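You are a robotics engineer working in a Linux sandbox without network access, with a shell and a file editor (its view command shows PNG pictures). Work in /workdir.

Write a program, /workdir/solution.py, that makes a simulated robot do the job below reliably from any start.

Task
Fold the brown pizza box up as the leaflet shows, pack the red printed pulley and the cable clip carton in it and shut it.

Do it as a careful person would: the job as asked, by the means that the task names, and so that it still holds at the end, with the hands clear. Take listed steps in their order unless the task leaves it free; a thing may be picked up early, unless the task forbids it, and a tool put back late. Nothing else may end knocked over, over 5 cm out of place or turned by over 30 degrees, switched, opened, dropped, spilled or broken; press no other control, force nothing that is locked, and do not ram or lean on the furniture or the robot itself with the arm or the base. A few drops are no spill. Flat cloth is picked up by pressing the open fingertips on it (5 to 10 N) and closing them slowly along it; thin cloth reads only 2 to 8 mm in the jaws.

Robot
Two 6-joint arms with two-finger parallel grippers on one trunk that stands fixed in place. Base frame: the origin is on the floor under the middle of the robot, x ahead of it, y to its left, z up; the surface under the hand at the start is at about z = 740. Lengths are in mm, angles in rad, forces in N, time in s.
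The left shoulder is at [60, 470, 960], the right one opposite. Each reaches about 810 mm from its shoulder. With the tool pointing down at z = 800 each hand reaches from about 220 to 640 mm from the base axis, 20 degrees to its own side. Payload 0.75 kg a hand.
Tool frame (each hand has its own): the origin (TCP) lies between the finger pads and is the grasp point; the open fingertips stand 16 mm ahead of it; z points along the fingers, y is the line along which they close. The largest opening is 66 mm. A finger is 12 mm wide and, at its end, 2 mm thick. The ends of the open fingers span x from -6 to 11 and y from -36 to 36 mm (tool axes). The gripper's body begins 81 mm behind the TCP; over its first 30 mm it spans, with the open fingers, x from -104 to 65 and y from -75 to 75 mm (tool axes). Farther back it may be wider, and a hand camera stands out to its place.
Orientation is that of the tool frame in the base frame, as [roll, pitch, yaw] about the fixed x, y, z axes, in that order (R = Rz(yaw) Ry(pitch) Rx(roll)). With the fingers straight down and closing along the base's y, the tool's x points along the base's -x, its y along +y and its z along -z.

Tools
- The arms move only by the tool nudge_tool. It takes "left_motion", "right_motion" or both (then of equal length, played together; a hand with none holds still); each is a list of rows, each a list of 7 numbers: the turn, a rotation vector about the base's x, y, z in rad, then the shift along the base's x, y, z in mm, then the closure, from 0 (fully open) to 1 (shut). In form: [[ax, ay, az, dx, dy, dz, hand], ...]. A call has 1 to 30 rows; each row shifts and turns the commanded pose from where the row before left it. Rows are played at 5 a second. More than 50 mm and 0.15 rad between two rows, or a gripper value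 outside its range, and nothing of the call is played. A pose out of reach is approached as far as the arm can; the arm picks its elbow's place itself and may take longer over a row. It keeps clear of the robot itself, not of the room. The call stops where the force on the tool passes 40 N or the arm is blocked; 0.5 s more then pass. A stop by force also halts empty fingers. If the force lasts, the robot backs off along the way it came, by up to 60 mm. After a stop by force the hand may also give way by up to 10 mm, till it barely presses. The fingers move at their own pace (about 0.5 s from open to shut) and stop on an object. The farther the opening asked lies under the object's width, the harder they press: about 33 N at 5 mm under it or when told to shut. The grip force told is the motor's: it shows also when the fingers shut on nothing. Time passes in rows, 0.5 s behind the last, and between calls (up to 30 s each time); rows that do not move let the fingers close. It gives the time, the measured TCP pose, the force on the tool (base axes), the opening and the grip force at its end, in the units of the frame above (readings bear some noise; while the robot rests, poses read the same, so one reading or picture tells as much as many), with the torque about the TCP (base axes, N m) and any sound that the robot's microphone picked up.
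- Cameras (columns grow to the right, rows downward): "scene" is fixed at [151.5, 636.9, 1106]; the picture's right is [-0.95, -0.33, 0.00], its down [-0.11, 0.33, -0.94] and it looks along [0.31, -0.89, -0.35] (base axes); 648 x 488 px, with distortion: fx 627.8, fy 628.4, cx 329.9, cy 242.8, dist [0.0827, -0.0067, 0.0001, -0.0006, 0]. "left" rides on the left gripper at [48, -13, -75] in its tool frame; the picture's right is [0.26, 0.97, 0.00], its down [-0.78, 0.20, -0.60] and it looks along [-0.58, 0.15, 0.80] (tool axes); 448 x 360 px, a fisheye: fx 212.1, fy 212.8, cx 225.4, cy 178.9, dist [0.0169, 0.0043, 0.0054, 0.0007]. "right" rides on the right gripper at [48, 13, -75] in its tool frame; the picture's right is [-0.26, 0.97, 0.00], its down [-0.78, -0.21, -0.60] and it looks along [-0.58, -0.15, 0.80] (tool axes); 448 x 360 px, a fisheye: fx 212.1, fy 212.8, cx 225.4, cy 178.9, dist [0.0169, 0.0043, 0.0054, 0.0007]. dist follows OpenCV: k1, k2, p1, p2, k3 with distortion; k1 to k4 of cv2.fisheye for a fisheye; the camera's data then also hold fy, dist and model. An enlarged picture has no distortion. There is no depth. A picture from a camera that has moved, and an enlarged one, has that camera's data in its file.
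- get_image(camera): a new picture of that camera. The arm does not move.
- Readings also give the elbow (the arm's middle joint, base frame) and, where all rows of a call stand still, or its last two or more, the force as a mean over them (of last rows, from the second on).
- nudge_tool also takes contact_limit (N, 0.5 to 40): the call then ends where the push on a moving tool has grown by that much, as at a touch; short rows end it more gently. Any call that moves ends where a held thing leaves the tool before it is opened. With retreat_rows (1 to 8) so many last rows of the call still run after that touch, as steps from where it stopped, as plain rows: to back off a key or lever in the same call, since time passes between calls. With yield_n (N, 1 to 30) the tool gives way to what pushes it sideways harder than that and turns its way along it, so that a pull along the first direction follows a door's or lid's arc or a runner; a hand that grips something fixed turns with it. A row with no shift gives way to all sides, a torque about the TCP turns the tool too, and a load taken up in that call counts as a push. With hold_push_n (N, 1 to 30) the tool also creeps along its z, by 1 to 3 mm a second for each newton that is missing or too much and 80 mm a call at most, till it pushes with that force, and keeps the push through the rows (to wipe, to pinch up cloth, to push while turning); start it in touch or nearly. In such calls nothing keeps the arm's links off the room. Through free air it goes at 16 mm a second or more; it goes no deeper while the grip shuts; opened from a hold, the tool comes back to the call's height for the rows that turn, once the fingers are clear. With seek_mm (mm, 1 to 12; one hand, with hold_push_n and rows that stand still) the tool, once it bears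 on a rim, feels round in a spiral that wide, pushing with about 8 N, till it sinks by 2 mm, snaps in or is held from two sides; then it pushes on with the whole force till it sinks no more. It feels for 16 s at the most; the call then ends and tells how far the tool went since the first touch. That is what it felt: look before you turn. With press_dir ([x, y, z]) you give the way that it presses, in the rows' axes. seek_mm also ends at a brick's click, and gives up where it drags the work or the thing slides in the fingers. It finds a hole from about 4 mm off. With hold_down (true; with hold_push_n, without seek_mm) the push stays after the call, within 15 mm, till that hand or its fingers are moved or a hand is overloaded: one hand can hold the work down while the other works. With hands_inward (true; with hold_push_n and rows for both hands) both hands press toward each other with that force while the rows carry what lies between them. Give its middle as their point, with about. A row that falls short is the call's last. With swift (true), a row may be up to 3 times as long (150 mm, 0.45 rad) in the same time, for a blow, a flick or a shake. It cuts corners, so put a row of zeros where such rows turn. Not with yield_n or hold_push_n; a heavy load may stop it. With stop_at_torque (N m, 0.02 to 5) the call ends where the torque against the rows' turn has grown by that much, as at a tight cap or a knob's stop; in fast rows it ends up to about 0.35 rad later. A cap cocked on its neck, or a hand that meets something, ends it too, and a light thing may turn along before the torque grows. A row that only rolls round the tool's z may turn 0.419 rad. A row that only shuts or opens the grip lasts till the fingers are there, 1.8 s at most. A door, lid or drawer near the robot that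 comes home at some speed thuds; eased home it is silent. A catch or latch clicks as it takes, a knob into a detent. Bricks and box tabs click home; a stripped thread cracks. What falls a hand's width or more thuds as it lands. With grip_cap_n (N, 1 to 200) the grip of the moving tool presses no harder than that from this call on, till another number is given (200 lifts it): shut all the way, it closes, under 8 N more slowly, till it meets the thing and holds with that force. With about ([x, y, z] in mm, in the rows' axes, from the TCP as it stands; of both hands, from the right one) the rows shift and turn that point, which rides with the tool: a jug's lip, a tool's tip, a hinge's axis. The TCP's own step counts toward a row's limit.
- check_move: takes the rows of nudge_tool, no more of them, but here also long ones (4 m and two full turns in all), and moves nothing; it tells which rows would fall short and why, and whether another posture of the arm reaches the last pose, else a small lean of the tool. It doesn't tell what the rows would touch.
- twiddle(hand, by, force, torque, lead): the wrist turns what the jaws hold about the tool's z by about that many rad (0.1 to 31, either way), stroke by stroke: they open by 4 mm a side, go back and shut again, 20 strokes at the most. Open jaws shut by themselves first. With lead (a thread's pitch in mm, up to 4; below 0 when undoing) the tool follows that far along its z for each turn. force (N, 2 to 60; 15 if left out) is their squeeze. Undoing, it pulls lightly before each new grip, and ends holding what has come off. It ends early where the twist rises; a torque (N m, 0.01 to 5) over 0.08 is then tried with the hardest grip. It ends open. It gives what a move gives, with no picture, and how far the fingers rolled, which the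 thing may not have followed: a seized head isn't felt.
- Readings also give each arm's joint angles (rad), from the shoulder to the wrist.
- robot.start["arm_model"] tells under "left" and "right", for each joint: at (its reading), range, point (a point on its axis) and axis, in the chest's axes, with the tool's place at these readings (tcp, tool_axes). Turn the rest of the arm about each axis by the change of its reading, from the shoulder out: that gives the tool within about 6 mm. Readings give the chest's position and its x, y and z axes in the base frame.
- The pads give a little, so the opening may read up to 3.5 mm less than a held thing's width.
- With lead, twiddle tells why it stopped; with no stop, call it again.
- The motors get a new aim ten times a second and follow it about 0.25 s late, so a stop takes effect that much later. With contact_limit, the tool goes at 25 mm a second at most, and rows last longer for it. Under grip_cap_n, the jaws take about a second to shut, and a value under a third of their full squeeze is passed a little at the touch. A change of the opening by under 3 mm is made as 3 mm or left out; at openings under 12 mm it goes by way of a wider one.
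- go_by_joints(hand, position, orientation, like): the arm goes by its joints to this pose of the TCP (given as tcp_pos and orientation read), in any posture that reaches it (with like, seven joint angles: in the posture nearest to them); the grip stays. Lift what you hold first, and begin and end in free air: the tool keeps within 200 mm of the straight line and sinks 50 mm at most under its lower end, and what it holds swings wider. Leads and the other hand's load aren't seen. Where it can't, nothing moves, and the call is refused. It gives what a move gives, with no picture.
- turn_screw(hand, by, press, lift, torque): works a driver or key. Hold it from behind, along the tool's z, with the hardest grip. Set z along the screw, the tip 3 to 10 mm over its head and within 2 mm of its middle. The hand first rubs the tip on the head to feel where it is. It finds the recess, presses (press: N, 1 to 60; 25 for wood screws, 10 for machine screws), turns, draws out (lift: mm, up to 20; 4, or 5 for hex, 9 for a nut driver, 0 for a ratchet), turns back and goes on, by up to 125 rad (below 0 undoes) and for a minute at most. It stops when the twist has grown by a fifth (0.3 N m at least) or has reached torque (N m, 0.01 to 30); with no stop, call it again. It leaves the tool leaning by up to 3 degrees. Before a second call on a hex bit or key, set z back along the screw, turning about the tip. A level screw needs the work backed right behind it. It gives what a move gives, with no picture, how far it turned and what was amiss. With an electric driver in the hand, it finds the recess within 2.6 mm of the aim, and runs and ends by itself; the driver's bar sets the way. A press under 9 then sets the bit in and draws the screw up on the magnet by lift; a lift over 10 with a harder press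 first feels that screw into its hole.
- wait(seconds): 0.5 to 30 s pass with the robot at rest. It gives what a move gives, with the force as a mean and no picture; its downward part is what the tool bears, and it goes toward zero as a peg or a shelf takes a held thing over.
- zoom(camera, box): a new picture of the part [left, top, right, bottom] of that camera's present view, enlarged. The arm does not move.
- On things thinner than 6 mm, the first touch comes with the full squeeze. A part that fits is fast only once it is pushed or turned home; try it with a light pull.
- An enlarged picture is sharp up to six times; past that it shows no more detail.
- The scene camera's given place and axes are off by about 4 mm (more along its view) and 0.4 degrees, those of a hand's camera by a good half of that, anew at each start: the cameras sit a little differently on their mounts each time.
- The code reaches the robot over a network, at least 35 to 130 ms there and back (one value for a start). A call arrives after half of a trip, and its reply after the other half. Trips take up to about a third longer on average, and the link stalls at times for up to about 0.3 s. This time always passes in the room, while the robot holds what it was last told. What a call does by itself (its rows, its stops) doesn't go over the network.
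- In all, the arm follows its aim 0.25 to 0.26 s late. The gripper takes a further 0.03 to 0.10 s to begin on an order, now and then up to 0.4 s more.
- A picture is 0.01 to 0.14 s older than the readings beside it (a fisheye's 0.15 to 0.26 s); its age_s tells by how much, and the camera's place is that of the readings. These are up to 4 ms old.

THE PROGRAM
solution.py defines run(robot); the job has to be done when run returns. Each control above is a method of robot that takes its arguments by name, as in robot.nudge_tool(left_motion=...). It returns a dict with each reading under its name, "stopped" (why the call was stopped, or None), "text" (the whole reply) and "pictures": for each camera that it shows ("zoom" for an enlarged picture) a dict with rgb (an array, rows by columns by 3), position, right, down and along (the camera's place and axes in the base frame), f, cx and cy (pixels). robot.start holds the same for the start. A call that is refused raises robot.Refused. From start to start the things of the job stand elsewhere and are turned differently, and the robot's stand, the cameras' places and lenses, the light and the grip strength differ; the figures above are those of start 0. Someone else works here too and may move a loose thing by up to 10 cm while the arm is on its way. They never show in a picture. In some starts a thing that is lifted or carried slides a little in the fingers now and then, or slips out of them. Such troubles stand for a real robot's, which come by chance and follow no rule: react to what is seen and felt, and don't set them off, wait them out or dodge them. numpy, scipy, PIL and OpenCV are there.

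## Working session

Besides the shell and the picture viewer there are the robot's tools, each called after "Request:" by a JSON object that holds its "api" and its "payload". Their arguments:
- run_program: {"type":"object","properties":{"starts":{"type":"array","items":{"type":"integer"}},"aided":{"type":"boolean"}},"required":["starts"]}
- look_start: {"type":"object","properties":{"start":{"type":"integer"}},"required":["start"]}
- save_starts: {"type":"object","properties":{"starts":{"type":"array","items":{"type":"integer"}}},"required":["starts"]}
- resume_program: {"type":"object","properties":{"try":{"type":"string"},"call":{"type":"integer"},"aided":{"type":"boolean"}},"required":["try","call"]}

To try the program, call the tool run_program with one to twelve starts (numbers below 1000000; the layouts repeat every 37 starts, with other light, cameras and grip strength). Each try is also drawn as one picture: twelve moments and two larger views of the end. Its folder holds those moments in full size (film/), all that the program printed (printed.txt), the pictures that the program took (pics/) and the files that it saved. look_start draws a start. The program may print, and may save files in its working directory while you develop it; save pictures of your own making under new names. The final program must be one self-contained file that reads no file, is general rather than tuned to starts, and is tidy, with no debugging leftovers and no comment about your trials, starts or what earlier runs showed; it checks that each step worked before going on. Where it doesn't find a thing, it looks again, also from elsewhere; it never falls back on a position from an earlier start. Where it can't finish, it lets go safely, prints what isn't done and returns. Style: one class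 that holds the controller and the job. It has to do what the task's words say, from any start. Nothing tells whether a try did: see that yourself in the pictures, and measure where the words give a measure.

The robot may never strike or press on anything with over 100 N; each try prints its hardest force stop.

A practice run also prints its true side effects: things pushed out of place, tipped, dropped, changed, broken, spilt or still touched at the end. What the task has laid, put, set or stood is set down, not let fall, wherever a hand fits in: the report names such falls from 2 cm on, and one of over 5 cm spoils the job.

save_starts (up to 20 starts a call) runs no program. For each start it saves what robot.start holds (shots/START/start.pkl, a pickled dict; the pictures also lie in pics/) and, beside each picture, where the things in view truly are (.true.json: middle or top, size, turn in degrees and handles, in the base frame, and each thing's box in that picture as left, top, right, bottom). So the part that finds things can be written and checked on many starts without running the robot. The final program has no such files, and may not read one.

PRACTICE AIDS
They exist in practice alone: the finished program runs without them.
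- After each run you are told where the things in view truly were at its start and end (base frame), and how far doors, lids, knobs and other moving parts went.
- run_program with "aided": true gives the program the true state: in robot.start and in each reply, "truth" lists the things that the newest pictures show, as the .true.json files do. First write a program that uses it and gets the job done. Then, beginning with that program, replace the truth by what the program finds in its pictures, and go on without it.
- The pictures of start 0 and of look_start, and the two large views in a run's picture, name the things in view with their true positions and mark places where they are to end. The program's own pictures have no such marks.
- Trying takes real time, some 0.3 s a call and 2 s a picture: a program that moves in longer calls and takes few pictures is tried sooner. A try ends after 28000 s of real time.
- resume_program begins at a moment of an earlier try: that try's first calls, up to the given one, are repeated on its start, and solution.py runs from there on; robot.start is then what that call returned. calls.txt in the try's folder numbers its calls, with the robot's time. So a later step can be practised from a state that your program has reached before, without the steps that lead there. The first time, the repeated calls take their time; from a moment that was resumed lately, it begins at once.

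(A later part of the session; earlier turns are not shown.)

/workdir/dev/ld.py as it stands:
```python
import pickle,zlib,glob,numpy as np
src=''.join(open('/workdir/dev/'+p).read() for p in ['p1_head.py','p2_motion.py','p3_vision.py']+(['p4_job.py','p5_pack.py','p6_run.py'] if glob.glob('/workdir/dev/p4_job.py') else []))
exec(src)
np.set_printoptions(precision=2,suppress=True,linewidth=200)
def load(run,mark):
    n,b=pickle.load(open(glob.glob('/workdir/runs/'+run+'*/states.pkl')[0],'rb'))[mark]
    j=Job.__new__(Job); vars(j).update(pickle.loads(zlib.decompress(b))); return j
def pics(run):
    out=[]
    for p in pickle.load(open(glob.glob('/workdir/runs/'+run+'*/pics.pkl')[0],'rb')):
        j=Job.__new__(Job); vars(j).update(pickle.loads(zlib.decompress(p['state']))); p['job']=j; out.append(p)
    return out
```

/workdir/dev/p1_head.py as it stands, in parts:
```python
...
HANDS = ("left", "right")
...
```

View /tmp/m.png

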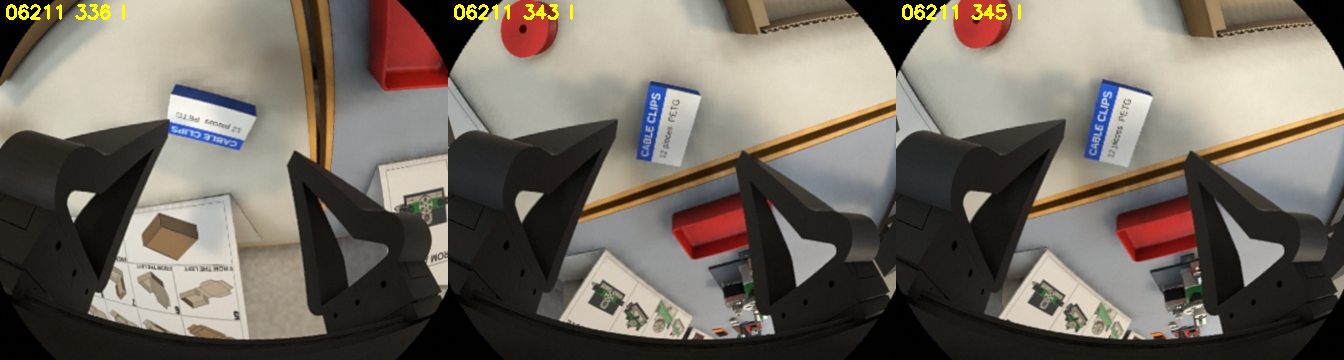

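```bash
cd /workdir; ./cl 062_start12 380 490 230
```

```text
#380 pic left
 item pulley 0.93 [517 137 0] ([522.0, 141.0, 748], 97.0, 0)
#381 607s L[-133 144 79] lag[1 -6 2] F[0 0 2] w66
#382 pic left
 item pulley 0.94 [520 136 0] ([522.0, 141.0, 748], 97.0, 0)
#383 608s L[-140 167 23] lag[-4 23 -54] F[-4 -6 2] w66
#384 610s L[-136 171 6] lag[-1 2 -22] F[-6 -7 4] w66
#385 612s L[-132 171 6] lag[2 2 1] F[-1 0 6] w46
#386 615s L[6 8 77] lag[140 -161 72] F[-7 -4 0] w46
#387 617s L[4 16 17] lag[4 2 -58] F[0 0 1] w46
#388 618s L[3 15 9] lag[3 1 -9] F[-4 -2 10] w46
#389 621s L[-7 28 112] lag[-7 14 106] F[-8 -6 -1] w66 box[352 8 741] -89
#390 pic left
 item pulley 0.82 [366 -4 0] ([369.0, 0.0, 751], 97.0, 0)
#391 624s L[-188 168 158] lag[-186 130 48] F[2 6 -1] w66
== mark s13 call 391
== step 13 shut the lid
#392 628s L[0 102 132] lag[187 -51 -28] F[-7 -6 -1] w66 R[302 90 199] lag[120 -59 38] F[-1 5 -1] w66
#393 pic left
 fit l 0.93 [350 0 -90]
#394 629s L[7 84 62] lag[8 -27 -68] F[-1 -2 2] w39
#395 631s L[3 84 21] lag[4 1 -41] F[-4 -5 2] w8 box[354 8 741] -89 WT=83
#396 635s L[-134 48 21] lag[-134 -35 -3] F[-1 0 5] w8 box[394 55 744] 0 t2
#397 637s L[11 75 73] lag[10 -7 50] F[0 0 -3] w30 box[393 55 741] 0
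#398 638s L[11 106 130] lag[9 23 55] F[3 -3 -1] w66 R[60 -360 201] lag[0 0 1] F[3 1 -1] w66
#399 pic left
 fit l 0.97 [383 57 -1]
#400 640s L[-3 83 131] lag[5 -23 -2] F[-4 2 0] w66 R[-38 -293 152] lag[-100 60 -50] F[3 1 -2] w66
#401 pic right
 fit r 0.62 [385 50 1]
#402 pic left
 fit l 0.85 [387 49 1]
#403 642s L[5 59 73] lag[7 -32 -63] F[-1 1 2] w0
#404 642s L[6 70 53] lag[6 -9 -10] F[0 -1 2] w0
#405 643s L[6 70 53] lag[6 -9 0] F[1 -1 4] w0
#406 644s L[6 70 52] lag[6 -10 2] F[-2 2 8] w0
#407 645s L[5 67 53] lag[0 -2 -0] F[-3 4 9] w0 box[393 53 741] 0 FW=90
 touch l err 0.8
#408 647s R[-3 -174 92] lag[51 105 -61] F[-3 -2 2] w0
#409 649s R[-3 -43 113] lag[-3 131 16] F[-4 -5 3] w0 fBE=90 BW=90 LID=34
#410 650s R[-1 -21 94] lag[-1 20 -23] F[-4 -4 3] w0 LID=57
#411 652s L[4 134 165] lag[-4 58 118] F[1 1 -3] w66 box[393 54 741] 0
#412 pic left
 fit l 0.98 [388 53 0] BW=92 LID=55
#413 654s L[8 62 147] lag[9 -68 -16] F[-1 1 1] w45
#414 656s L[5 61 117] lag[4 8 -22] F[5 -6 -1] w45 LID=63
#415 657s R[1 -108 47] lag[1 -82 -46] F[-3 -3 2] w0
#416 658s R[-1 -87 46] lag[-1 21 -0] F[-3 -3 2] w0
#417 660s L[3 56 109] lag[3 -2 -8] F[4 -2 -0] w41 R[-1 -87 45] lag[-1 1 -1] F[-3 -4 2] w0 LID=65 FL=76
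#418 660s L[3 51 107] lag[3 -5 -5] F[4 -1 -1] w37 R[0 -87 45] lag[0 1 -1] F[-2 -3 1] w0 FL=98
#419 662s L[2 44 107] lag[3 -10 -4] F[5 -1 0] w35 R[0 -86 45] lag[0 2 -1] F[1 -4 1] w0 LID=63 FL=121
#420 662s L[0 33 115] lag[0 -18 5] F[2 0 2] w30 R[-1 -87 44] lag[-1 2 -1] F[-2 -4 0] w0 box[392 55 741] 0 LID=58 FL=137
#421 664s L[-1 27 112] lag[0 -22 2] F[1 1 3] w27 R[-2 -86 44] lag[-2 2 -1] F[-2 -5 1] w0 box[392 56 741] 0 FL=145
#422 664s L[0 27 102] lag[0 -21 -5] F[1 2 2] w27 R[-2 -86 45] lag[-2 3 -1] F[-1 -4 2] w0 box[391 56 741] 0 LID=61
#423 665s L[1 28 92] lag[2 -25 -1] F[0 1 3] w27 R[-2 -85 45] lag[-2 3 -1] F[-1 -3 1] w0 box[392 56 741] 0 LID=65 FL=147
#424 667s L[1 32 81] lag[2 -26 1] F[-2 1 4] w29 R[-4 -84 45] lag[-4 4 -1] F[-2 -3 2] w0 box[392 57 741] 0 LID=70 FL=145
#425 668s L[-5 20 113] lag[-4 -40 43] F[1 0 -4] w25 R[-7 -82 45] lag[-6 6 -1] F[0 -1 -0] w0 box[386 65 741] -1 BW=86 LID=58 !! stopped in row 2 (left hand): the held thing left the tool; the commanded pose is now the measured one
#426 669s L[1 21 148] lag[6 0 36] F[3 -2 -3] w25 R[-9 -76 51] lag[-2 5 6] F[-1 1 -2] w0 box[391 78 752] -8 t7 BW=76 LID=52 FL=141
#427 670s L[7 24 142] lag[7 -23 35] F[1 0 2] w26 R[-9 -76 51] lag[-8 12 5] F[1 -1 -2] w0 box[397 78 751] -8 t6 BW=78 LID=55 FL=144
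#428 670s L[8 26 131] lag[8 -26 38] F[1 -1 2] w26 R[-9 -76 52] lag[-8 12 5] F[0 1 -1] w0 box[398 78 748] -8 t3 BW=81 LID=56
#429 671s L[9 29 121] lag[9 -27 40] F[-4 1 1] w26 R[-8 -77 52] lag[-7 11 5] F[0 1 -2] w0 box[398 78 743] -8 t1 BW=84
#430 673s L[4 21 145] lag[5 -38 75] F[-2 1 -0] w23 R[-8 -77 52] lag[-7 11 5] F[-1 0 -0] w0 box[394 82 751] -9 t6 BW=76 FL=149 !! stopped in row 2 (left hand): the held thing left the tool; the commanded pose is now the measured on
#431 674s L[6 21 149] lag[2 0 4] F[4 -2 -2] w23 R[-8 -78 51] lag[-1 -1 -1] F[0 0 -2] w0 box[395 82 752] -9 t7 LID=53
#432 674s L[8 23 144] lag[8 -22 36] F[2 0 1] w23 R[-8 -78 51] lag[-8 10 5] F[-1 0 -2] w0 box[397 83 751] -8 t6 BW=78 LID=55 FL=154
#433 675s L[9 26 133] lag[10 -25 40] F[0 0 1] w23 R[-8 -78 51] lag[-8 10 5] F[0 0 -1] w0 box[399 83 747] -7 t3 BW=81 LID=57
#434 677s L[11 29 121] lag[12 -26 40] F[-3 2 2] w23 R[-8 -78 52] lag[-7 10 5] F[-2 -1 -1] w0 box[399 88 742] -10 BW=83 FL=152
!! TROUBLE shut_lid : the flap does not go in
#435 678s L[15 34 120] lag[16 -24 49] F[-3 2 1] w26 R[1 -84 52] lag[2 4 6] F[1 0 -1] w0 box[403 91 741] -10 FL=146
#436 680s R[1 -84 52] lag[2 4 6] F[0 1 -1] w14
#437 681s R[4 -120 82] lag[5 -32 36] F[3 4 -3] w14 box[404 91 741] -10
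#438 682s R[5 -155 119] lag[5 -31 38] F[4 3 -3] w14 box[404 91 742] -10
#439 683s R[6 -192 155] lag[5 -32 40] F[4 2 -3] w14 box[404 91 741] -10
#440 684s R[6 -228 191] lag[5 -32 41] F[4 2 -2] w14
#441 686s L[16 34 120] lag[17 -24 49] F[0 0 1] w40 FL=90
#442 687s L[20 83 141] lag[20 25 70] F[4 -2 -2] w40 box[405 107 741] -11 LID=55 FL=89
#443 688s L[21 133 161] lag[20 30 69] F[5 -1 -3] w40 box[405 117 741] -11 LID=35 FL=86
#444 692s L[63 183 301] lag[56 16 197] F[-5 3 -3] w66 BW=44
#445 695s R[61 -279 265] lag[56 -31 86] F[0 -1 -1] w66
#446 pic left
#447 pic right
 fit l 0.43 [390 102 -16]
 fit r 0.41 [390 102 -16]
 fit l 0.81 [396 109 -11] BW=102 LID=92 FL=88
 fit r 0.3 [396 109 -11]
 fit l 0.84 [396 108 -11] LID=76
 fit r 0.38 [396 108 -11]
 fit l 0.92 [398 110 -11] BW=49 LID=27 FL=74
 fit r 0.91 [400 110 -10]
 fit l 0.94 [396 109 -11] BW=42 LID=44 FL=55
 fit r 0.74 [404 112 -10] BW=25 LID=52 FL=59
 judged 3 cover 0.50
#448 701s L[4 110 142] lag[-24 -13 -118] F[1 0 4] w66 R[111 -397 199] lag[7 -82 -63] F[5 2 -0] w66
#449 pic left
 fit l 0.96 [401 114 -10] BW=47 LID=29 FL=74
#450 702s L[0 83 66] lag[-1 -23 -64] F[0 -1 1] w40
#451 704s L[0 83 24] lag[-1 0 -38] F[1 0 5] w8 box[405 117 741] -10
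#452 706s L[-26 27 24] lag[-26 -56 0] F[-4 3 4] w8 box[385 64 742] -1
#453 708s L[1 84 74] lag[1 0 51] F[0 0 -3] w30 box[385 64 741] -1
#454 709s L[2 110 131] lag[1 27 56] F[3 -5 -3] w66 R[57 -360 200] lag[-3 0 -0] F[2 1 -1] w66
#455 pic left
 fit l 0.89 [378 63 -0]
#456 710s L[1 91 130] lag[5 -9 -1] F[0 0 2] w66 R[-41 -291 154] lag[-105 68 -48] F[5 2 -1] w66
#457 pic right
 fit r 0.92 [378 66 -1]
#458 pic left
 fit l 0.97 [378 63 -0]
#459 712s L[-2 80 63] lag[-2 -4 -72] F[-2 0 2] w0
#460 714s L[-1 78 55] lag[-1 -2 -7] F[-4 2 10] w0
#461 715s L[-1 79 55] lag[0 0 0] F[4 -4 6] w0
 touch l err 2.7
#462 717s R[-2 -152 106] lag[37 136 -47] F[-4 -2 1] w0 box[384 65 742] -1
#463 718s R[-2 -40 113] lag[-2 110 0] F[-3 -3 2] w0 BW=80 LID=52
#464 720s R[-2 -21 94] lag[-2 21 -23] F[-2 -3 3] w0 box[384 65 741] -1 BW=86 LID=64
#465 722s L[-1 123 165] lag[0 39 114] F[1 1 -3] w66 box[384 66 741] 0
#466 pic left
 fit l 0.93 [377 69 -0] BW=89 LID=56 FL=83
#467 723s L[0 48 138] lag[-2 -76 -26] F[0 0 2] w40
#468 724s L[1 59 110] lag[1 13 -29] F[4 -4 -1] w40 box[384 67 741] 0 BW=90
#469 726s R[3 -111 48] lag[2 -81 -45] F[-3 -2 2] w0
#470 727s R[0 -89 46] lag[0 19 -0] F[-3 -4 2] w0 box[384 68 741] -1
#471 728s L[-2 57 112] lag[-2 -2 2] F[-4 3 1] w40 R[0 -87 45] lag[0 1 -1] F[-3 -2 2] w0 box[384 71 741] 0
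#472 729s L[-2 55 109] lag[-2 -1 -3] F[4 -2 -0] w37 R[-1 -86 45] lag[-1 2 -1] F[-2 -3 1] w0 box[383 71 741] -1 FL=95
#473 730s L[-3 53 107] lag[-3 -2 -3] F[5 -2 -2] w34 R[-2 -86 45] lag[-2 2 -1] F[0 -4 1] w0 box[383 72 741] -1 FL=109
#474 731s L[-3 50 107] lag[-3 -2 -2] F[2 2 2] w30 R[-3 -84 46] lag[-3 4 -0] F[-2 -4 2] w0 box[383 73 741] -1 FL=121
#475 732s L[-4 49 104] lag[-4 0 -4] F[-1 1 3] w27 R[-3 -84 46] lag[-3 4 -0] F[-1 -4 0] w0 FL=129
#476 733s L[-5 53 91] lag[-5 4 -14] F[1 1 3] w28 R[-4 -84 46] lag[-4 4 -0] F[0 -3 1] w0 box[382 74 741] 0 LID=69
#477 734s L[-5 56 80] lag[-5 1 -11] F[2 1 2] w28 R[-4 -84 46] lag[-4 5 -0] F[-1 -2 0] w0 LID=74
#478 734s L[-4 59 71] lag[-4 0 -8] F[1 0 2] w28 R[-4 -83 46] lag[-4 5 0] F[-1 -2 1] w0 box[382 74 741] -1 LID=78 FL=127
#479 735s L[-3 66 66] lag[-3 3 -1] F[1 1 -4] w35 R[-4 -84 46] lag[-4 5 -0] F[-1 -2 1] w0 box[383 75 741] -1 LID=80 FL=104
#480 736s L[-2 73 67] lag[-2 3 2] F[-3 2 2] w43 R[-4 -84 46] lag[-4 4 -0] F[-2 -2 2] w0 box[383 79 741] 0 FL=96
#481 738s L[-2 75 69] lag[-2 -4 3] F[-2 3 2] w40 R[-4 -84 46] lag[-4 5 -0] F[0 -1 1] w0 LID=84 FL=94
#482 739s L[-1 72 60] lag[-1 -2 -9] F[-4 4 2] w30 box[383 80 741] 0 LID=88 FL=92
#483 740s L[-1 71 53] lag[-1 2 -9] F[2 -1 2] w30 box[383 79 741] 0 LID=91 FL=90
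#484 747s L[-2 72 52] lag[-2 2 -2] F[2 0 2] w30 R[-3 -83 46] lag[-3 5 0] F[-1 0 0] w0 box[383 80 741] 0
#485 749s L[2 170 201] lag[2 107 145] F[4 -1 0] w66 R[1 -230 122] lag[1 -142 76] F[4 3 -3] w66 box[383 81 741] -1 nBE=88 BW=50 LID=55
#486 pic left
#487 pic right
 fit l 0.92 [373 77 0] LID=92 FL=88
 fit r 0.0 [373 77 0]
 fit l 0.93 [373 77 0] LID=87 FL=85
 fit r 0.0 [373 77 0]
 fit l 0.83 [374 77 0] BW=63 LID=42 FL=69
 fit r 0.38 [374 77 0]
 fit l 0.89 [374 77 0] BW=58 LID=50 FL=50
 fit r 0.57 [375 78 0]
 judged 3 cover 0.75
!! TROUBLE shut_lid : the lid is not shut
#488 751s L[3 161 200] lag[-1 0 0] F[5 -2 -0] w66 R[-2 -239 122] lag[0 0 2] F[4 2 -1] w66
#489 752s R[-2 -239 122] lag[0 0 2] F[4 1 -2] w66
#490 753s R[-1 -272 158] lag[1 -34 38] F[4 3 -3] w66
```

```bash
cd /workdir; ./cl 062_start13 58 72 230 | grep -v "^ fit"; echo; ./cl 062_start19 60 73 230 | grep -v "^ fit"; echo; ./cl 062_start11 229 242 230 | grep -v "^ fit"; echo; ./cl 062_start14 56 76 230 | grep -v "^ fit"
```

```text
#58 pic right
#59 92s R[17 43 16] lag[8 171 -127] F[-1 -2 2] w0
#60 93s R[16 43 9] lag[1 -2 -5] F[-4 -6 8] w0 box[377 55 741] -5
#61 94s R[16 43 8] lag[0 0 -0] F[-4 -5 21] w0
 touch r err 0.4
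#62 96s R[16 43 8] lag[0 0 -0] F[1 -1 31] w0
#63 97s R[16 43 8] lag[0 0 -0] F[0 0 24] w0
#64 98s L[-92 48 29] lag[-98 -39 -111] F[1 -1 2] w66
#65 pic left
#66 100s L[-102 48 15] lag[-9 1 -8] F[1 -2 2] w66
#67 101s L[-103 50 8] lag[0 2 -6] F[-2 4 15] w66
#68 102s L[-103 50 8] lag[0 0 -0] F[3 -2 5] w66
 touch l err 2.5
#69 103s L[-102 50 8] lag[0 0 -0] F[-14 6 15] w66
#70 104s L[-97 52 8] lag[1 4 -0] F[0 2 3] w66 R[14 42 9] lag[1 0 0] F[0 0 -0] w0 box[380 54 741] -5 nBE=1 !! stopped in row 2 (right hand): 40 N 
!! TROUBLE fold_wall near: stopped in row 2 (right hand): the force on the tool passed its limit at 40 N (the readings are from after the stop); the commanded pose is now the measured one
#71 105s L[-94 46 10] lag[2 -6 2] F[2 -2 -2] w66 R[18 43 13] lag[5 1 3] F[-1 0 2] w0 box[382 52 742] -5
#72 106s R[20 44 13] lag[6 2 4] F[2 1 0] w14

#60 91s R[18 39 8] lag[3 -1 -6] F[-2 -2 5] w0 box[386 63 741] -4
#61 92s R[19 40 8] lag[3 -1 -0] F[0 -1 6] w0 box[387 63 741] -4
#62 93s R[19 40 8] lag[3 0 2] F[-1 -4 8] w0
#63 94s R[19 40 8] lag[0 0 -0] F[4 4 12] w0
 touch r err 0.5
#64 96s R[19 40 8] lag[0 0 -0] F[-1 3 25] w0
#65 97s R[19 40 8] lag[0 0 -0] F[3 2 26] w0
#66 99s L[-92 44 29] lag[-105 -40 -111] F[1 -2 1] w66
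#67 pic left
#68 100s L[-103 44 16] lag[-13 1 -8] F[1 -1 2] w66
#69 101s L[-104 45 7] lag[-1 1 -7] F[-3 5 17] w66
#70 102s L[-104 46 7] lag[0 0 0] F[1 -1 5] w66
 touch l err 1.7
#71 103s L[-104 46 6] lag[1 0 -1] F[-16 10 22] w66
#72 104s L[-93 47 7] lag[5 3 -0] F[1 0 -1] w66 R[18 41 8] lag[-1 1 -0] F[1 1 -1] w0 box[392 63 741] -5 !! stopped in row 2 (right hand): 40 N 
!! TROUBLE fold_wall near: stopped in row 2 (right hand): the force on the tool passed its limit at 40 N (the readings are from after the stop); the commanded pose is now the measured one
#73 106s L[-89 44 10] lag[4 -3 2] F[-1 0 0] w66 R[20 47 16] lag[1 6 7] F[-5 -5 2] w0 box[394 63 741] -6

#229 386s L[12 -197 72] lag[2 2 67] F[2 -2 -2] w0 box[382 155 742] 2
== mark s9 call 229
== step 9 fold the flap in
#230 388s R[-9 -332 125] lag[2 -72 -6] F[5 2 -1] w66
#231 390s L[25 -201 16] lag[16 -3 -64] F[-1 2 1] w0
#232 391s L[22 -200 4] lag[2 2 -10] F[-5 8 8] w0
#233 392s L[22 -200 4] lag[0 0 -0] F[-8 11 25] w0
 touch l err -2.6
#234 394s L[22 -200 4] lag[0 0 -0] F[2 -1 30] w0
#235 395s L[22 -200 4] lag[0 0 -0] F[-2 3 22] w0
#236 398s R[-13 -303 22] lag[-8 40 -96] F[1 0 2] w66
#237 pic right
#238 399s R[-15 -312 13] lag[-3 -14 -11] F[0 1 2] w66
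#239 400s R[-14 -314 8] lag[-2 -3 -6] F[-10 -5 18] w66
#240 402s R[-15 -314 7] lag[0 0 -0] F[-5 -4 17] w66
 touch r err -0.1
#241 403s R[-15 -314 7] lag[-1 1 -1] F[-14 -20 28] w66
#242 404s L[24 -201 6] lag[1 -1 2] F[0 0 0] w0 R[-16 -306 8] lag[-3 1 1] F[0 0 1] w66 box[387 156 742] 1 !! stopped in row 2 (left hand): 40 N 
!! TROUBLE fold_flap : stopped in row 2 (left hand): the force on the tool passed its limit at 40 N (the readings are from after the stop); the commanded pose is now the measured one

#56 pic right
#57 90s R[17 43 13] lag[18 169 -130] F[-3 -4 2] w0
#58 91s R[17 45 9] lag[2 -1 -5] F[-2 -2 7] w0 box[383 53 741] -2
#59 91s R[17 46 9] lag[2 0 0] F[-5 -7 9] w0 box[384 54 741] -2
#60 93s R[17 45 9] lag[0 0 -0] F[5 9 12] w0 box[384 53 741] -2
 touch r err 1.5
#61 94s R[17 46 9] lag[0 0 -0] F[0 0 31] w0
#62 96s R[17 46 9] lag[0 0 -0] F[1 3 20] w0
#63 98s L[-92 49 26] lag[-104 -39 -114] F[0 -1 2] w66
#64 pic left
#65 99s L[-103 49 14] lag[-13 -2 -10] F[0 0 2] w66
#66 100s L[-103 50 6] lag[0 0 -7] F[-1 2 15] w66
#67 101s L[-103 50 6] lag[0 0 -0] F[1 -3 1] w66
 touch l err 0.9
#68 102s L[-98 52 6] lag[4 2 -0] F[-6 2 3] w66
#69 103s L[-96 53 6] lag[2 3 -1] F[-17 4 14] w66 R[17 47 9] lag[0 0 -0] F[6 -4 22] w0
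#70 106s L[-92 55 20] lag[5 5 14] F[-14 -1 -5] w66 box[384 54 741] -3 nS=17
#71 107s L[-91 55 24] lag[5 5 -0] F[-16 2 -4] w66 nS=22
#72 109s L[-104 49 11] lag[-11 -1 -16] F[2 -4 -4] w66 R[18 47 9] lag[1 0 -0] F[-1 -3 21] w0 box[385 54 741] -3 nS=4
#73 110s L[-104 49 13] lag[0 -1 2] F[2 -3 -3] w66
#74 111s L[-106 51 6] lag[-1 1 -7] F[-1 2 8] w66
#75 112s L[-106 52 6] lag[0 1 0] F[1 -2 -1] w66
 touch l err 0.9
#76 113s L[-94 54 6] lag[12 3 0] F[-8 4 2] w66 nS=2
```

```bash
cd /workdir/dev; cat ed.py; cat mk.py; cat dry.py; cat ../cl ../ls_; cat > t22.py <<'E'
from ld import *
# least wrist pitch per step
for s in (10,13,14,16,18,19):
    d=glob.glob('/workdir/runs/062_start%d*/'%s)[0]
    raw=pickle.load(open(d+'raw.pkl','rb')); st=pickle.load(open(d+'states.pkl','rb')); marks=sorted((v[0],k) for k,v in st.items())
    out=[]
    for (a,k),(b,_) in zip(marks,marks[1:]):
        v=[[r[h+'_joint angles'][5] for h in HANDS] for n,r,c in raw if a<n<=b]
        out.append('%s %.2f/%.2f'%(k,*np.min(v,0)))
    print(s,*out)
E
python t22.py
```

```text
def sub(path,a,b,new):
    s=open(path).read(); i=s.index(a); k=s.index(b,i) if b else len(s); open(path,'w').write(s[:i]+new+s[k:])
def rep(path,a,new):
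    s=open(path).read(); assert a in s,a; open(path,'w').write(s.replace(a,new))
#!/usr/bin/env python3
# usage: mk.py experiment.py [run_prefix[,run_prefix..] mark]
import sys,pickle,base64,os,glob
d='/workdir/dev/'
parts=['p1_head.py','p2_motion.py','p3_vision.py','p4_job.py','p5_pack.py','p6_run.py']
src=''.join(open(d+p).read() for p in parts)
res={}
if len(sys.argv)>2:
    for pre in sys.argv[2].split(','):
        for f in sorted(glob.glob('/workdir/runs/'+pre+'*/states.pkl')):
            S=pickle.load(open(f,'rb'))
            if sys.argv[3] not in S: continue
            n,b=S[sys.argv[3]]; name=f.split('/')[-2]
            res[int(name.split('start')[1].split('_')[0])]=(n,base64.b64encode(b).decode(),int(sys.argv[3][1:]) if sys.argv[3][1:].isdigit() else 0); print('resume',name,'call',n)
src+='\nRESUMES=%r\nCALL_LIMIT=400\nSIM_LIMIT=700\n'%(res,)+open(d+'harness.py').read()+'RESUME=RESUMES.get(START) if len(RESUMES)!=1 else list(RESUMES.values())[0]\n'+''.join('%s=%s\n'%(k,os.environ[k]) for k in('LAST','DBG','TRIES') if k in os.environ)+open(d+sys.argv[1]).read()
compile(src,'s','exec'); open('/workdir/solution.py','w').write(src)
#!/usr/bin/env python3
# dry run with ideal arms and stubbed senses: exceptions, reach, joint limits, hand-to-hand gaps
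import sys
from col import *
GAP='g' in sys.argv[1:]
class Mock:
    class Refused(Exception): pass
    def __init__(s): s.start=pickle.load(open('/workdir/shots/2/start.pkl','rb')); s.n=0; s.t=0; s.notes={}
    def reply(s):
        r=dict(s.j.reading); r.update(stopped=None,text='click' if s.cap==8 else ''); return r
    def wait(s,seconds): assert .5<=seconds<=30; s.n+=1; s.t+=seconds; return s.reply()
    cap=200
    def nudge_tool(s,left_motion=None,right_motion=None,grip_cap_n=None):
        s.n+=1; s.cap=grip_cap_n or s.cap; r=s.reply(); rows={'left':left_motion,'right':right_motion}; N=len(left_motion or right_motion); s.t+=.2*N+.6
        assert 1<=N<=30
        for i in range(N):
            for h in HANDS:
                if not rows[h]: continue
                row=np.array(rows[h][i]); assert np.linalg.norm(row[:3])<=.15 and np.linalg.norm(row[3:6])<=50 and 0<=row[6]<=1,row
                s.cmd[h]=nudged(s.cmd[h],np.r_[row[3:6],row[:3]]); s.w[h]=66*(1-row[6])
                s.q[h],_,miss=s.j.inverse(h,s.cmd[h],s.q[h]); lim=s.j.arms[h].limits
                m=min((s.q[h]-lim[:,0]).min(),(lim[:,1]-s.q[h]).min())
                if miss>1 or m<.04: s.note(h+' limit',m if miss<1 else -miss,s.q[h].round(2))
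                reach=np.linalg.norm(carry(s.cmd[h],(0,0,-200))-(60,470*OUTWARD[h],960))
                if reach>592: s.note(h+' reach',-round(reach),'')
            if GAP and (i%2 or i==N-1):
                P={h:{k:carry(s.cmd[h],v[::3]) for k,v in hand_parts(h,s.w[h]).items()} for h in HANDS}
                if np.linalg.norm(s.cmd['left'][:3,3]-s.cmd['right'][:3,3])<330:
                    g=gap(P['left'],P['right'])
                    if g[0]<22: s.note('gap',g[0],g[1:])
        for h in HANDS:
            r[h+'_tcp_pos']=s.cmd[h][:3,3].copy(); r[h+'_orientation']=Rotation.from_matrix(s.cmd[h][:3,:3]).as_euler('xyz')
            q=np.zeros(7); q[JOINTS]=s.q[h]; r[h+'_joint angles']=q; r[h+'_gripper_width']=max(s.w[h],s.held[h]); r[h+'_force']=np.array([0,0,s.fz[h]])
        return r
    def note(s,k,v,x):
        import traceback
        where='/'.join(f.name for f in traceback.extract_stack() if f.filename=='<string>' and f.name not in('move','attempt'))
        k=(where,k)
        if k not in s.notes or v<s.notes[k][0]: s.notes[k]=(v,x)
class Dry(Job):
    def learn_sag(j,h): pass
    def picture(j,h): j.robot.n+=1; return SimpleNamespace(hand=h)
    def look(j,h,reach=12): return j.picture(h)
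    def judge(j,views,guesses,yaws=()): j.expect(guesses[0],1); return 0
    def read_crease(j,v,p,lo,hi): return j.angle(p)
    def measure_room(j,v): return j.given
    def check_grip(j,h,w,t): j.robot.held[h]=w if 'wall' in t and h=='right' else 0; j.reading[h+'_gripper_width']=w
    def lag(j,h): return np.zeros(3)
    def touch_down(j,h,height,push,finger=0):
        j.move({h:[j.shifted(h,(0,0,height+3-j.tip(h,finger)[2]))]}); j.move({h:[j.shifted(h,push=-push*EZ)]}); return height+3
    def hold(j,h,point,rot):
        j.move({h:[j.aim((*point,z),rot) for z in(75,6)]}); j.bearing=-24*EZ; j.move({h:[j.shifted(h,push=j.bearing)]}); j.robot.held[h]=0
    def find_item(j,v,name,floor=0.):
        if floor: return 1,np.r_[j.state[:2],0]
        return 1,j.items[name].copy()
    def draw_near(j,name,h,place):
        j.items[name]=Job.draw_near(j,name,h,place); return j.items[name]
    def bend(j,panel,*a): Job.bend(j,panel,*a)
CASES=[((387,10,13),(200,206,-472),((587,59,10),(596,-76,0))),((439,204,-7),(230,406,-272),((635,-68,69),(644,136,0))),((337,-21,-7),(200,256,-422),((531,-121,119),(610,10,0))),((424,-28,40),(230,206,-472),((660,-200,156),(646,230,0)))]
for box,room,items in CASES[:2] if GAP else CASES:
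    R=Mock(); j=Dry(R); R.j=j; R.cmd={h:j.read_pose(h) for h in HANDS}; R.q={h:j.read_joints(h) for h in HANDS}; R.w={h:66 for h in HANDS}; R.held={h:0 for h in HANDS}; R.fz={h:9 for h in HANDS}
    j.state[:3]=box; j.given=SimpleNamespace(near=room[0],left=room[1],right=room[2]); j.items=dict(carton=np.array(items[0],float),pulley=np.array(items[1],float))
    for what,*step in j.steps():
        try: j.attempt(*step)
        except Trouble as t: print('FAILED',what,t); break
        if 'lock' in what: R.held['right']=0; j.reading['right_gripper_width']=30
    print(box,'calls',R.n,'time %.0f'%R.t)
    for k,v in R.notes.items(): print('   ',*k,np.round(v[0],2),v[1])
#!/usr/bin/env python3
# compact log: cl.py RUN from_call to_call  (shows only truth angles that changed)
import sys,glob,re
f=glob.glob('/workdir/runs/'+sys.argv[1]+'*/log.txt')[0]; a,b=int(sys.argv[2]),int(sys.argv[3])
old={}; n=0; obox=None; fit={}
for l in open(f):
    l=l.rstrip(); m=re.match(r'#(\d+)',l)
    if m: n=int(m.group(1))
    l=re.sub(r'\[ +','[',l); l=re.sub(r' +\]',']',l); l=re.sub(r' +',' ',l)
    l=re.sub(r'\[([^\]]*)\]',lambda m:'['+' '.join(('%.0f'%float(x) if re.match(r'-?[\d.]+$',x) else x) for x in m.group(1).split()).replace('-0 ','0 ')+']',l)
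    if l.startswith('#'):
        def ch(m):
            k,v=m.group(1),float(m.group(2))
            if abs(old.get(k,-999)-v)<1.5: return ''
            old[k]=v; return ' %s=%.0f'%(k,v)
        l=re.sub(r' ([a-zA-Z]+)=(-?[\d.]+)',ch,l)
        m=re.search(r' box\[[^\]]*\] -?\d+',l)
        if m:
            if m.group(0)==obox: l=l.replace(m.group(0),'')
            obox=m.group(0)
        l=l.replace(' tip[','[').replace('the force on the tool passed its limit at ','')
        l=re.sub(r'\(the readings.*','',l)
    elif l.startswith(' fit'):
        def ch(m):
            k,v=m.group(1),float(m.group(2))
            if abs(fit.get(k,-999)-v)<3: return ''
            fit[k]=v; return ' %s=%.0f'%(k,v)
        l=re.sub(r' ([a-zA-Z]+)=(-?[\d.]+)',ch,l)
    if a<=n<=b: print(l[:int(sys.argv[4]) if len(sys.argv)>4 else 200])
#!/bin/bash
# summary of runs: steps, troubles, truth at the end of each step
for f in /workdir/runs/${1}*; do echo "${f##*/}"; awk '
/^#[0-9]+ [0-9]+s/{t=$2}
/box\[/{n=split($0,a," "); for(i=1;i<=n;i++) if(a[i]~/^[a-zA-Z]+=/){split(a[i],b,"="); v[b[1]]=int(b[2]+.5)}; match($0,/box\[[^]]*\] [-0-9]+/); bx=substr($0,RSTART+3,RLENGTH-3)}
/^== mark/{s=""; m=split("nS fS nFE fFE nBE fBE FW WT IW nW fW FL BW LID",K," "); for(i=1;i<=m;i++){k=K[i]; if(v[k]!=o[k] && (v[k]-o[k]>2||o[k]-v[k]>2)){s=s" "k"="v[k]; o[k]=v[k]}}; printf "%s%s(%s %s)%s%s", (nl?"  ":" | "), $3, $5, t, (bx!=obx?bx:""), s; obx=bx; nl=0}
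/TROUBLE|Error|Watchdog/{sub(/!! TROUBLE/,""); printf "\n   !! #%s %s\n", c, substr($0,1,130); nl=1}
/^#/{c=substr($1,2)}
END{print ""}' $f/log.txt | sed -E 's/ 74[12]\]/]/g'; done; date +%T
10 s0 1.38/1.21 s1 0.55/0.43 s2 0.40/0.59 s3 0.64/0.39 s4 0.56/0.60 s5 0.66/0.48 s6 0.84/0.48 s7 0.51/0.72 s8 0.53/0.31 s9 0.64/0.39 s10 0.49/0.62 s11 0.56/0.87 s12 0.52/0.87 s13 0.67/0.60
13 s0 1.38/1.21 s1 0.58/0.41 s2 0.41/0.50 s3 0.67/0.32 s4 0.58/0.52 s5 0.69/0.43 s6 0.88/0.43 s7 0.50/0.66 s8 0.54/0.24 s9 0.68/0.35 s10 0.53/0.49 s11 0.59/0.82 s12 0.64/0.80 s13 0.63/0.56
14 s0 1.37/1.21 s1 0.54/0.47 s2 0.38/0.58 s3 0.56/0.36 s4 0.46/0.55 s5 0.57/0.55 s6 0.74/0.55 s7 0.48/0.69 s8 0.51/0.26 s9 0.61/0.36 s10 0.49/0.55 s11 0.53/0.83 s12 0.81/0.30 s13 0.63/0.55
16 s0 1.37/1.21 s1 0.54/0.43 s2 0.39/0.55 s3 0.58/0.34 s4 0.49/0.54 s5 0.58/0.53 s6 0.75/0.53 s7 0.49/0.63 s8 0.51/0.24 s9 0.63/0.36 s10 0.50/0.51 s11 0.55/0.80 s12 0.82/0.81 s13 0.67/0.54
18 s0 1.38/1.23 s1 0.26/0.42 s2 0.37/0.54 s3 0.60/0.33 s4 0.53/0.54 s5 0.61/0.51 s6 0.79/0.51 s7 0.46/0.67 s8 0.47/0.26 s9 0.62/0.38 s10 0.49/0.55 s11 0.52/0.34 s12 0.80/0.76 s13 0.65/0.54
19 s0 1.36/1.20 s1 0.51/0.43 s2 0.35/0.50 s3 0.59/0.33 s4 0.52/0.55 s5 0.62/0.57 s6 0.79/0.56 s7 0.44/0.67 s8 0.48/0.25 s9 0.61/0.34 s10 0.47/0.50 s11 0.50/0.81 s12 0.73/0.79 s13 0.55/0.59
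```

```bash
cd /workdir; for s in 10 13 14 16 18 19; do n=$(grep -o "mark end call [0-9]*" runs/062_start$s*/log.txt | grep -o "[0-9]*$"); echo start $s; ./cl 062_start$s $((n-21)) $((n-3)) 400 | grep -v "^ fit" | sed -E 's/ R\[[^w]*w[0-9]+//; s/ box\[[^]]*\] -?[0-9]+//' | cut -c1-80 | grep " L\[" | awk '{$2="";printf "%s;", $0} END{print ""}' | sed -E 's/#[0-9]+ +//g; s/ F\[[^]]*\]//g'; done
```

```text
start 10
L[-1 54 133] lag[-3 -73 -31] w44;L[0 60 114] lag[0 8 -22] w44 LID=63;L[1 60 111] lag[0 2 -4] w41 FL=70;L[1 58 109] lag[1 1 -4] w38 FL=87;L[0 54 108] lag[0 0 -3] w34 FL=104;L[0 52 108] lag[0 0 -2] w31 FL=118;L[0 50 105] lag[0 0 -3] w28 FL=126;L[-2 54 92] lag[-2 5 -13] w28 LID=68;L[-2 57 81] lag[-2 2 -10] w28 LID=72;L[-3 61 70] lag[-3 2 -8] w28 LID=77 FL=124;L[0 66 68] lag[0 2 1] w35 FL=105;L[-1 74 67] lag[-1 4 2] w43 LID=82 FL=95;L[-1 74 70] lag[-1 -4 4] w40 BW=88 LID=86 FL=92;L[0 73 61] lag[0 -1 -8] w30 nBE=91 fBE=91 LID=90 FL=89;L[0 73 54] lag[0 4 -8] w30 LID=92 FL=87;L[0 73 54] lag[0 3 -0] w30;
start 13
L[-3 61 130] lag[-4 -72 -34] w46;L[2 61 117] lag[2 6 -17] w46 LID=62;L[2 60 112] lag[2 2 -4] w41 LID=64 FL=67;L[2 58 111] lag[2 2 -2] w38 FL=84;L[2 55 110] lag[2 1 -1] w34 FL=100;L[2 54 108] lag[2 2 -1] w30 FL=112;L[3 53 106] lag[2 4 -2] w28 FL=120;L[2 58 94] lag[2 9 -12] w28 LID=68 FL=118;L[2 62 82] lag[1 7 -9] w28 LID=73 FL=116;L[1 65 71] lag[1 6 -7] w28 LID=78 FL=112;L[3 70 70] lag[2 7 3] w35 FL=96;L[1 75 71] lag[1 5 6] w44 BW=88 LID=81 FL=94;L[0 75 70] lag[0 -3 5] w40 fBE=90 BW=87 LID=86 FL=91;L[1 73 62] lag[1 -1 -7] w30 LID=89 FL=90;L[1 73 55] lag[1 4 -7] w30 LID=92 FL=88;L[0 74 54] lag[0 4 -0] w30;
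start 14
L[-2 54 138] lag[-7 -70 -25] w45;L[1 61 114] lag[1 8 -23] w45 LID=64;L[2 60 112] lag[2 2 -4] w41 FL=73;L[2 57 109] lag[2 0 -3] w38 FL=91;L[1 54 108] lag[1 0 -2] w35 FL=105;L[2 51 108] lag[2 -1 -1] w31 FL=120;L[1 49 107] lag[1 0 -2] w28 FL=124;L[1 53 93] lag[1 4 -12] w28 LID=68;L[1 55 84] lag[0 1 -8] w28 LID=72;L[0 59 72] lag[0 0 -7] w28 LID=77 FL=121;L[1 65 69] lag[1 2 2] w35 FL=102;L[0 72 68] lag[0 2 4] w43 BW=88 LID=83 FL=93;L[-1 75 70] lag[-1 -4 4] w40 nBE=90 fBE=90 LID=87 FL=91;L[1 72 62] lag[1 -2 -7] w30 LID=90 FL=89;L[2 72 56] lag[2 2 -6] w30 LID=92;L[2 72 56] lag[2 2 1] w30 FL=88;
start 16
L[0 51 144] lag[-3 -76 -20] w45 LID=55;L[2 62 115] lag[2 14 -30] w45 LID=63;L[1 60 112] lag[1 2 -4] w41 LID=65 FL=67;L[1 57 109] lag[1 1 -3] w37 FL=84;L[0 54 108] lag[0 0 -2] w35 FL=100;L[0 51 109] lag[0 -1 -0] w31 FL=115;L[0 49 106] lag[0 0 -2] w28 FL=123;L[-1 52 94] lag[-1 3 -12] w28 LID=70 FL=124;L[-1 56 81] lag[-1 2 -10] w27 LID=74 FL=127;L[-2 58 72] lag[-2 0 -7] w29 LID=78 FL=123;L[-2 64 68] lag[-2 1 0] w35 LID=80 FL=102;L[-2 70 69] lag[-2 0 4] w43 nBE=94 BW=87 LID=84 FL=92;L[0 73 70] lag[0 -5 5] w40 nBE=90 LID=86;L[1 71 62] lag[1 -2 -7] w30 LID=90 FL=89;L[0 72 55] lag[0 2 -7] w30 LID=92 FL=88;L[0 72 54] lag[0 2 -1] w30;
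start 18
L[0 49 144] lag[1 -76 -19] w45;L[1 62 113] lag[1 16 -32] w45 LID=63;L[1 59 111] lag[1 1 -4] w41 FL=67;L[1 57 109] lag[1 0 -3] w38 FL=83;L[0 53 109] lag[0 -1 -2] w35 FL=100;L[0 51 109] lag[0 -1 -0] w31 FL=112;L[1 50 106] lag[1 1 -2] w28 FL=121;L[0 52 95] lag[0 4 -11] w28 LID=67 FL=123;L[0 56 83] lag[0 2 -9] w28 LID=71;L[0 59 74] lag[0 1 -5] w28 LID=75 FL=120;L[0 64 69] lag[0 1 2] w35 LID=78 FL=100;L[-1 71 69] lag[-1 1 4] w43 BW=89 LID=80 FL=95;L[-1 72 71] lag[-1 -6 5] w40 nBE=92 BW=87 LID=85 FL=92;L[1 72 62] lag[1 -2 -7] w30 nBE=90 fBE=91 LID=88 FL=90;L[0 72 54] lag[0 2 -8] w30 LID=92 FL=88;L[0 72 52] lag[0 2 -2] w30;
start 19
L[-3 47 150] lag[-3 -82 -14] w46;L[2 64 117] lag[2 21 -36] w46 LID=62;L[1 61 112] lag[1 4 -5] w41 LID=65 FL=63;L[2 59 110] lag[1 2 -2] w38 FL=81;L[2 58 108] lag[1 3 -2] w35 FL=95;L[2 57 106] lag[2 5 -2] w31 BW=89 LID=67 FL=107;L[2 57 105] lag[2 7 -3] w28 FL=116;L[3 61 91] lag[2 12 -14] w28 LID=73;L[2 63 80] lag[2 8 -11] w28 LID=77 FL=120;L[3 66 70] lag[2 8 -8] w28 LID=80 FL=112;L[2 70 68] lag[1 7 1] w36 FL=96;L[0 74 70] lag[0 4 5] w43;L[-1 75 70] lag[-1 -4 4] w40 nBE=90 fBE=90 BW=87 LID=86 FL=9;L[0 72 64] lag[0 -2 -5] w30 LID=88;L[-2 74 54] lag[-2 4 -8] w30 LID=92 FL=88;L[-3 74 52] lag[-3 4 -2] w30;
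```

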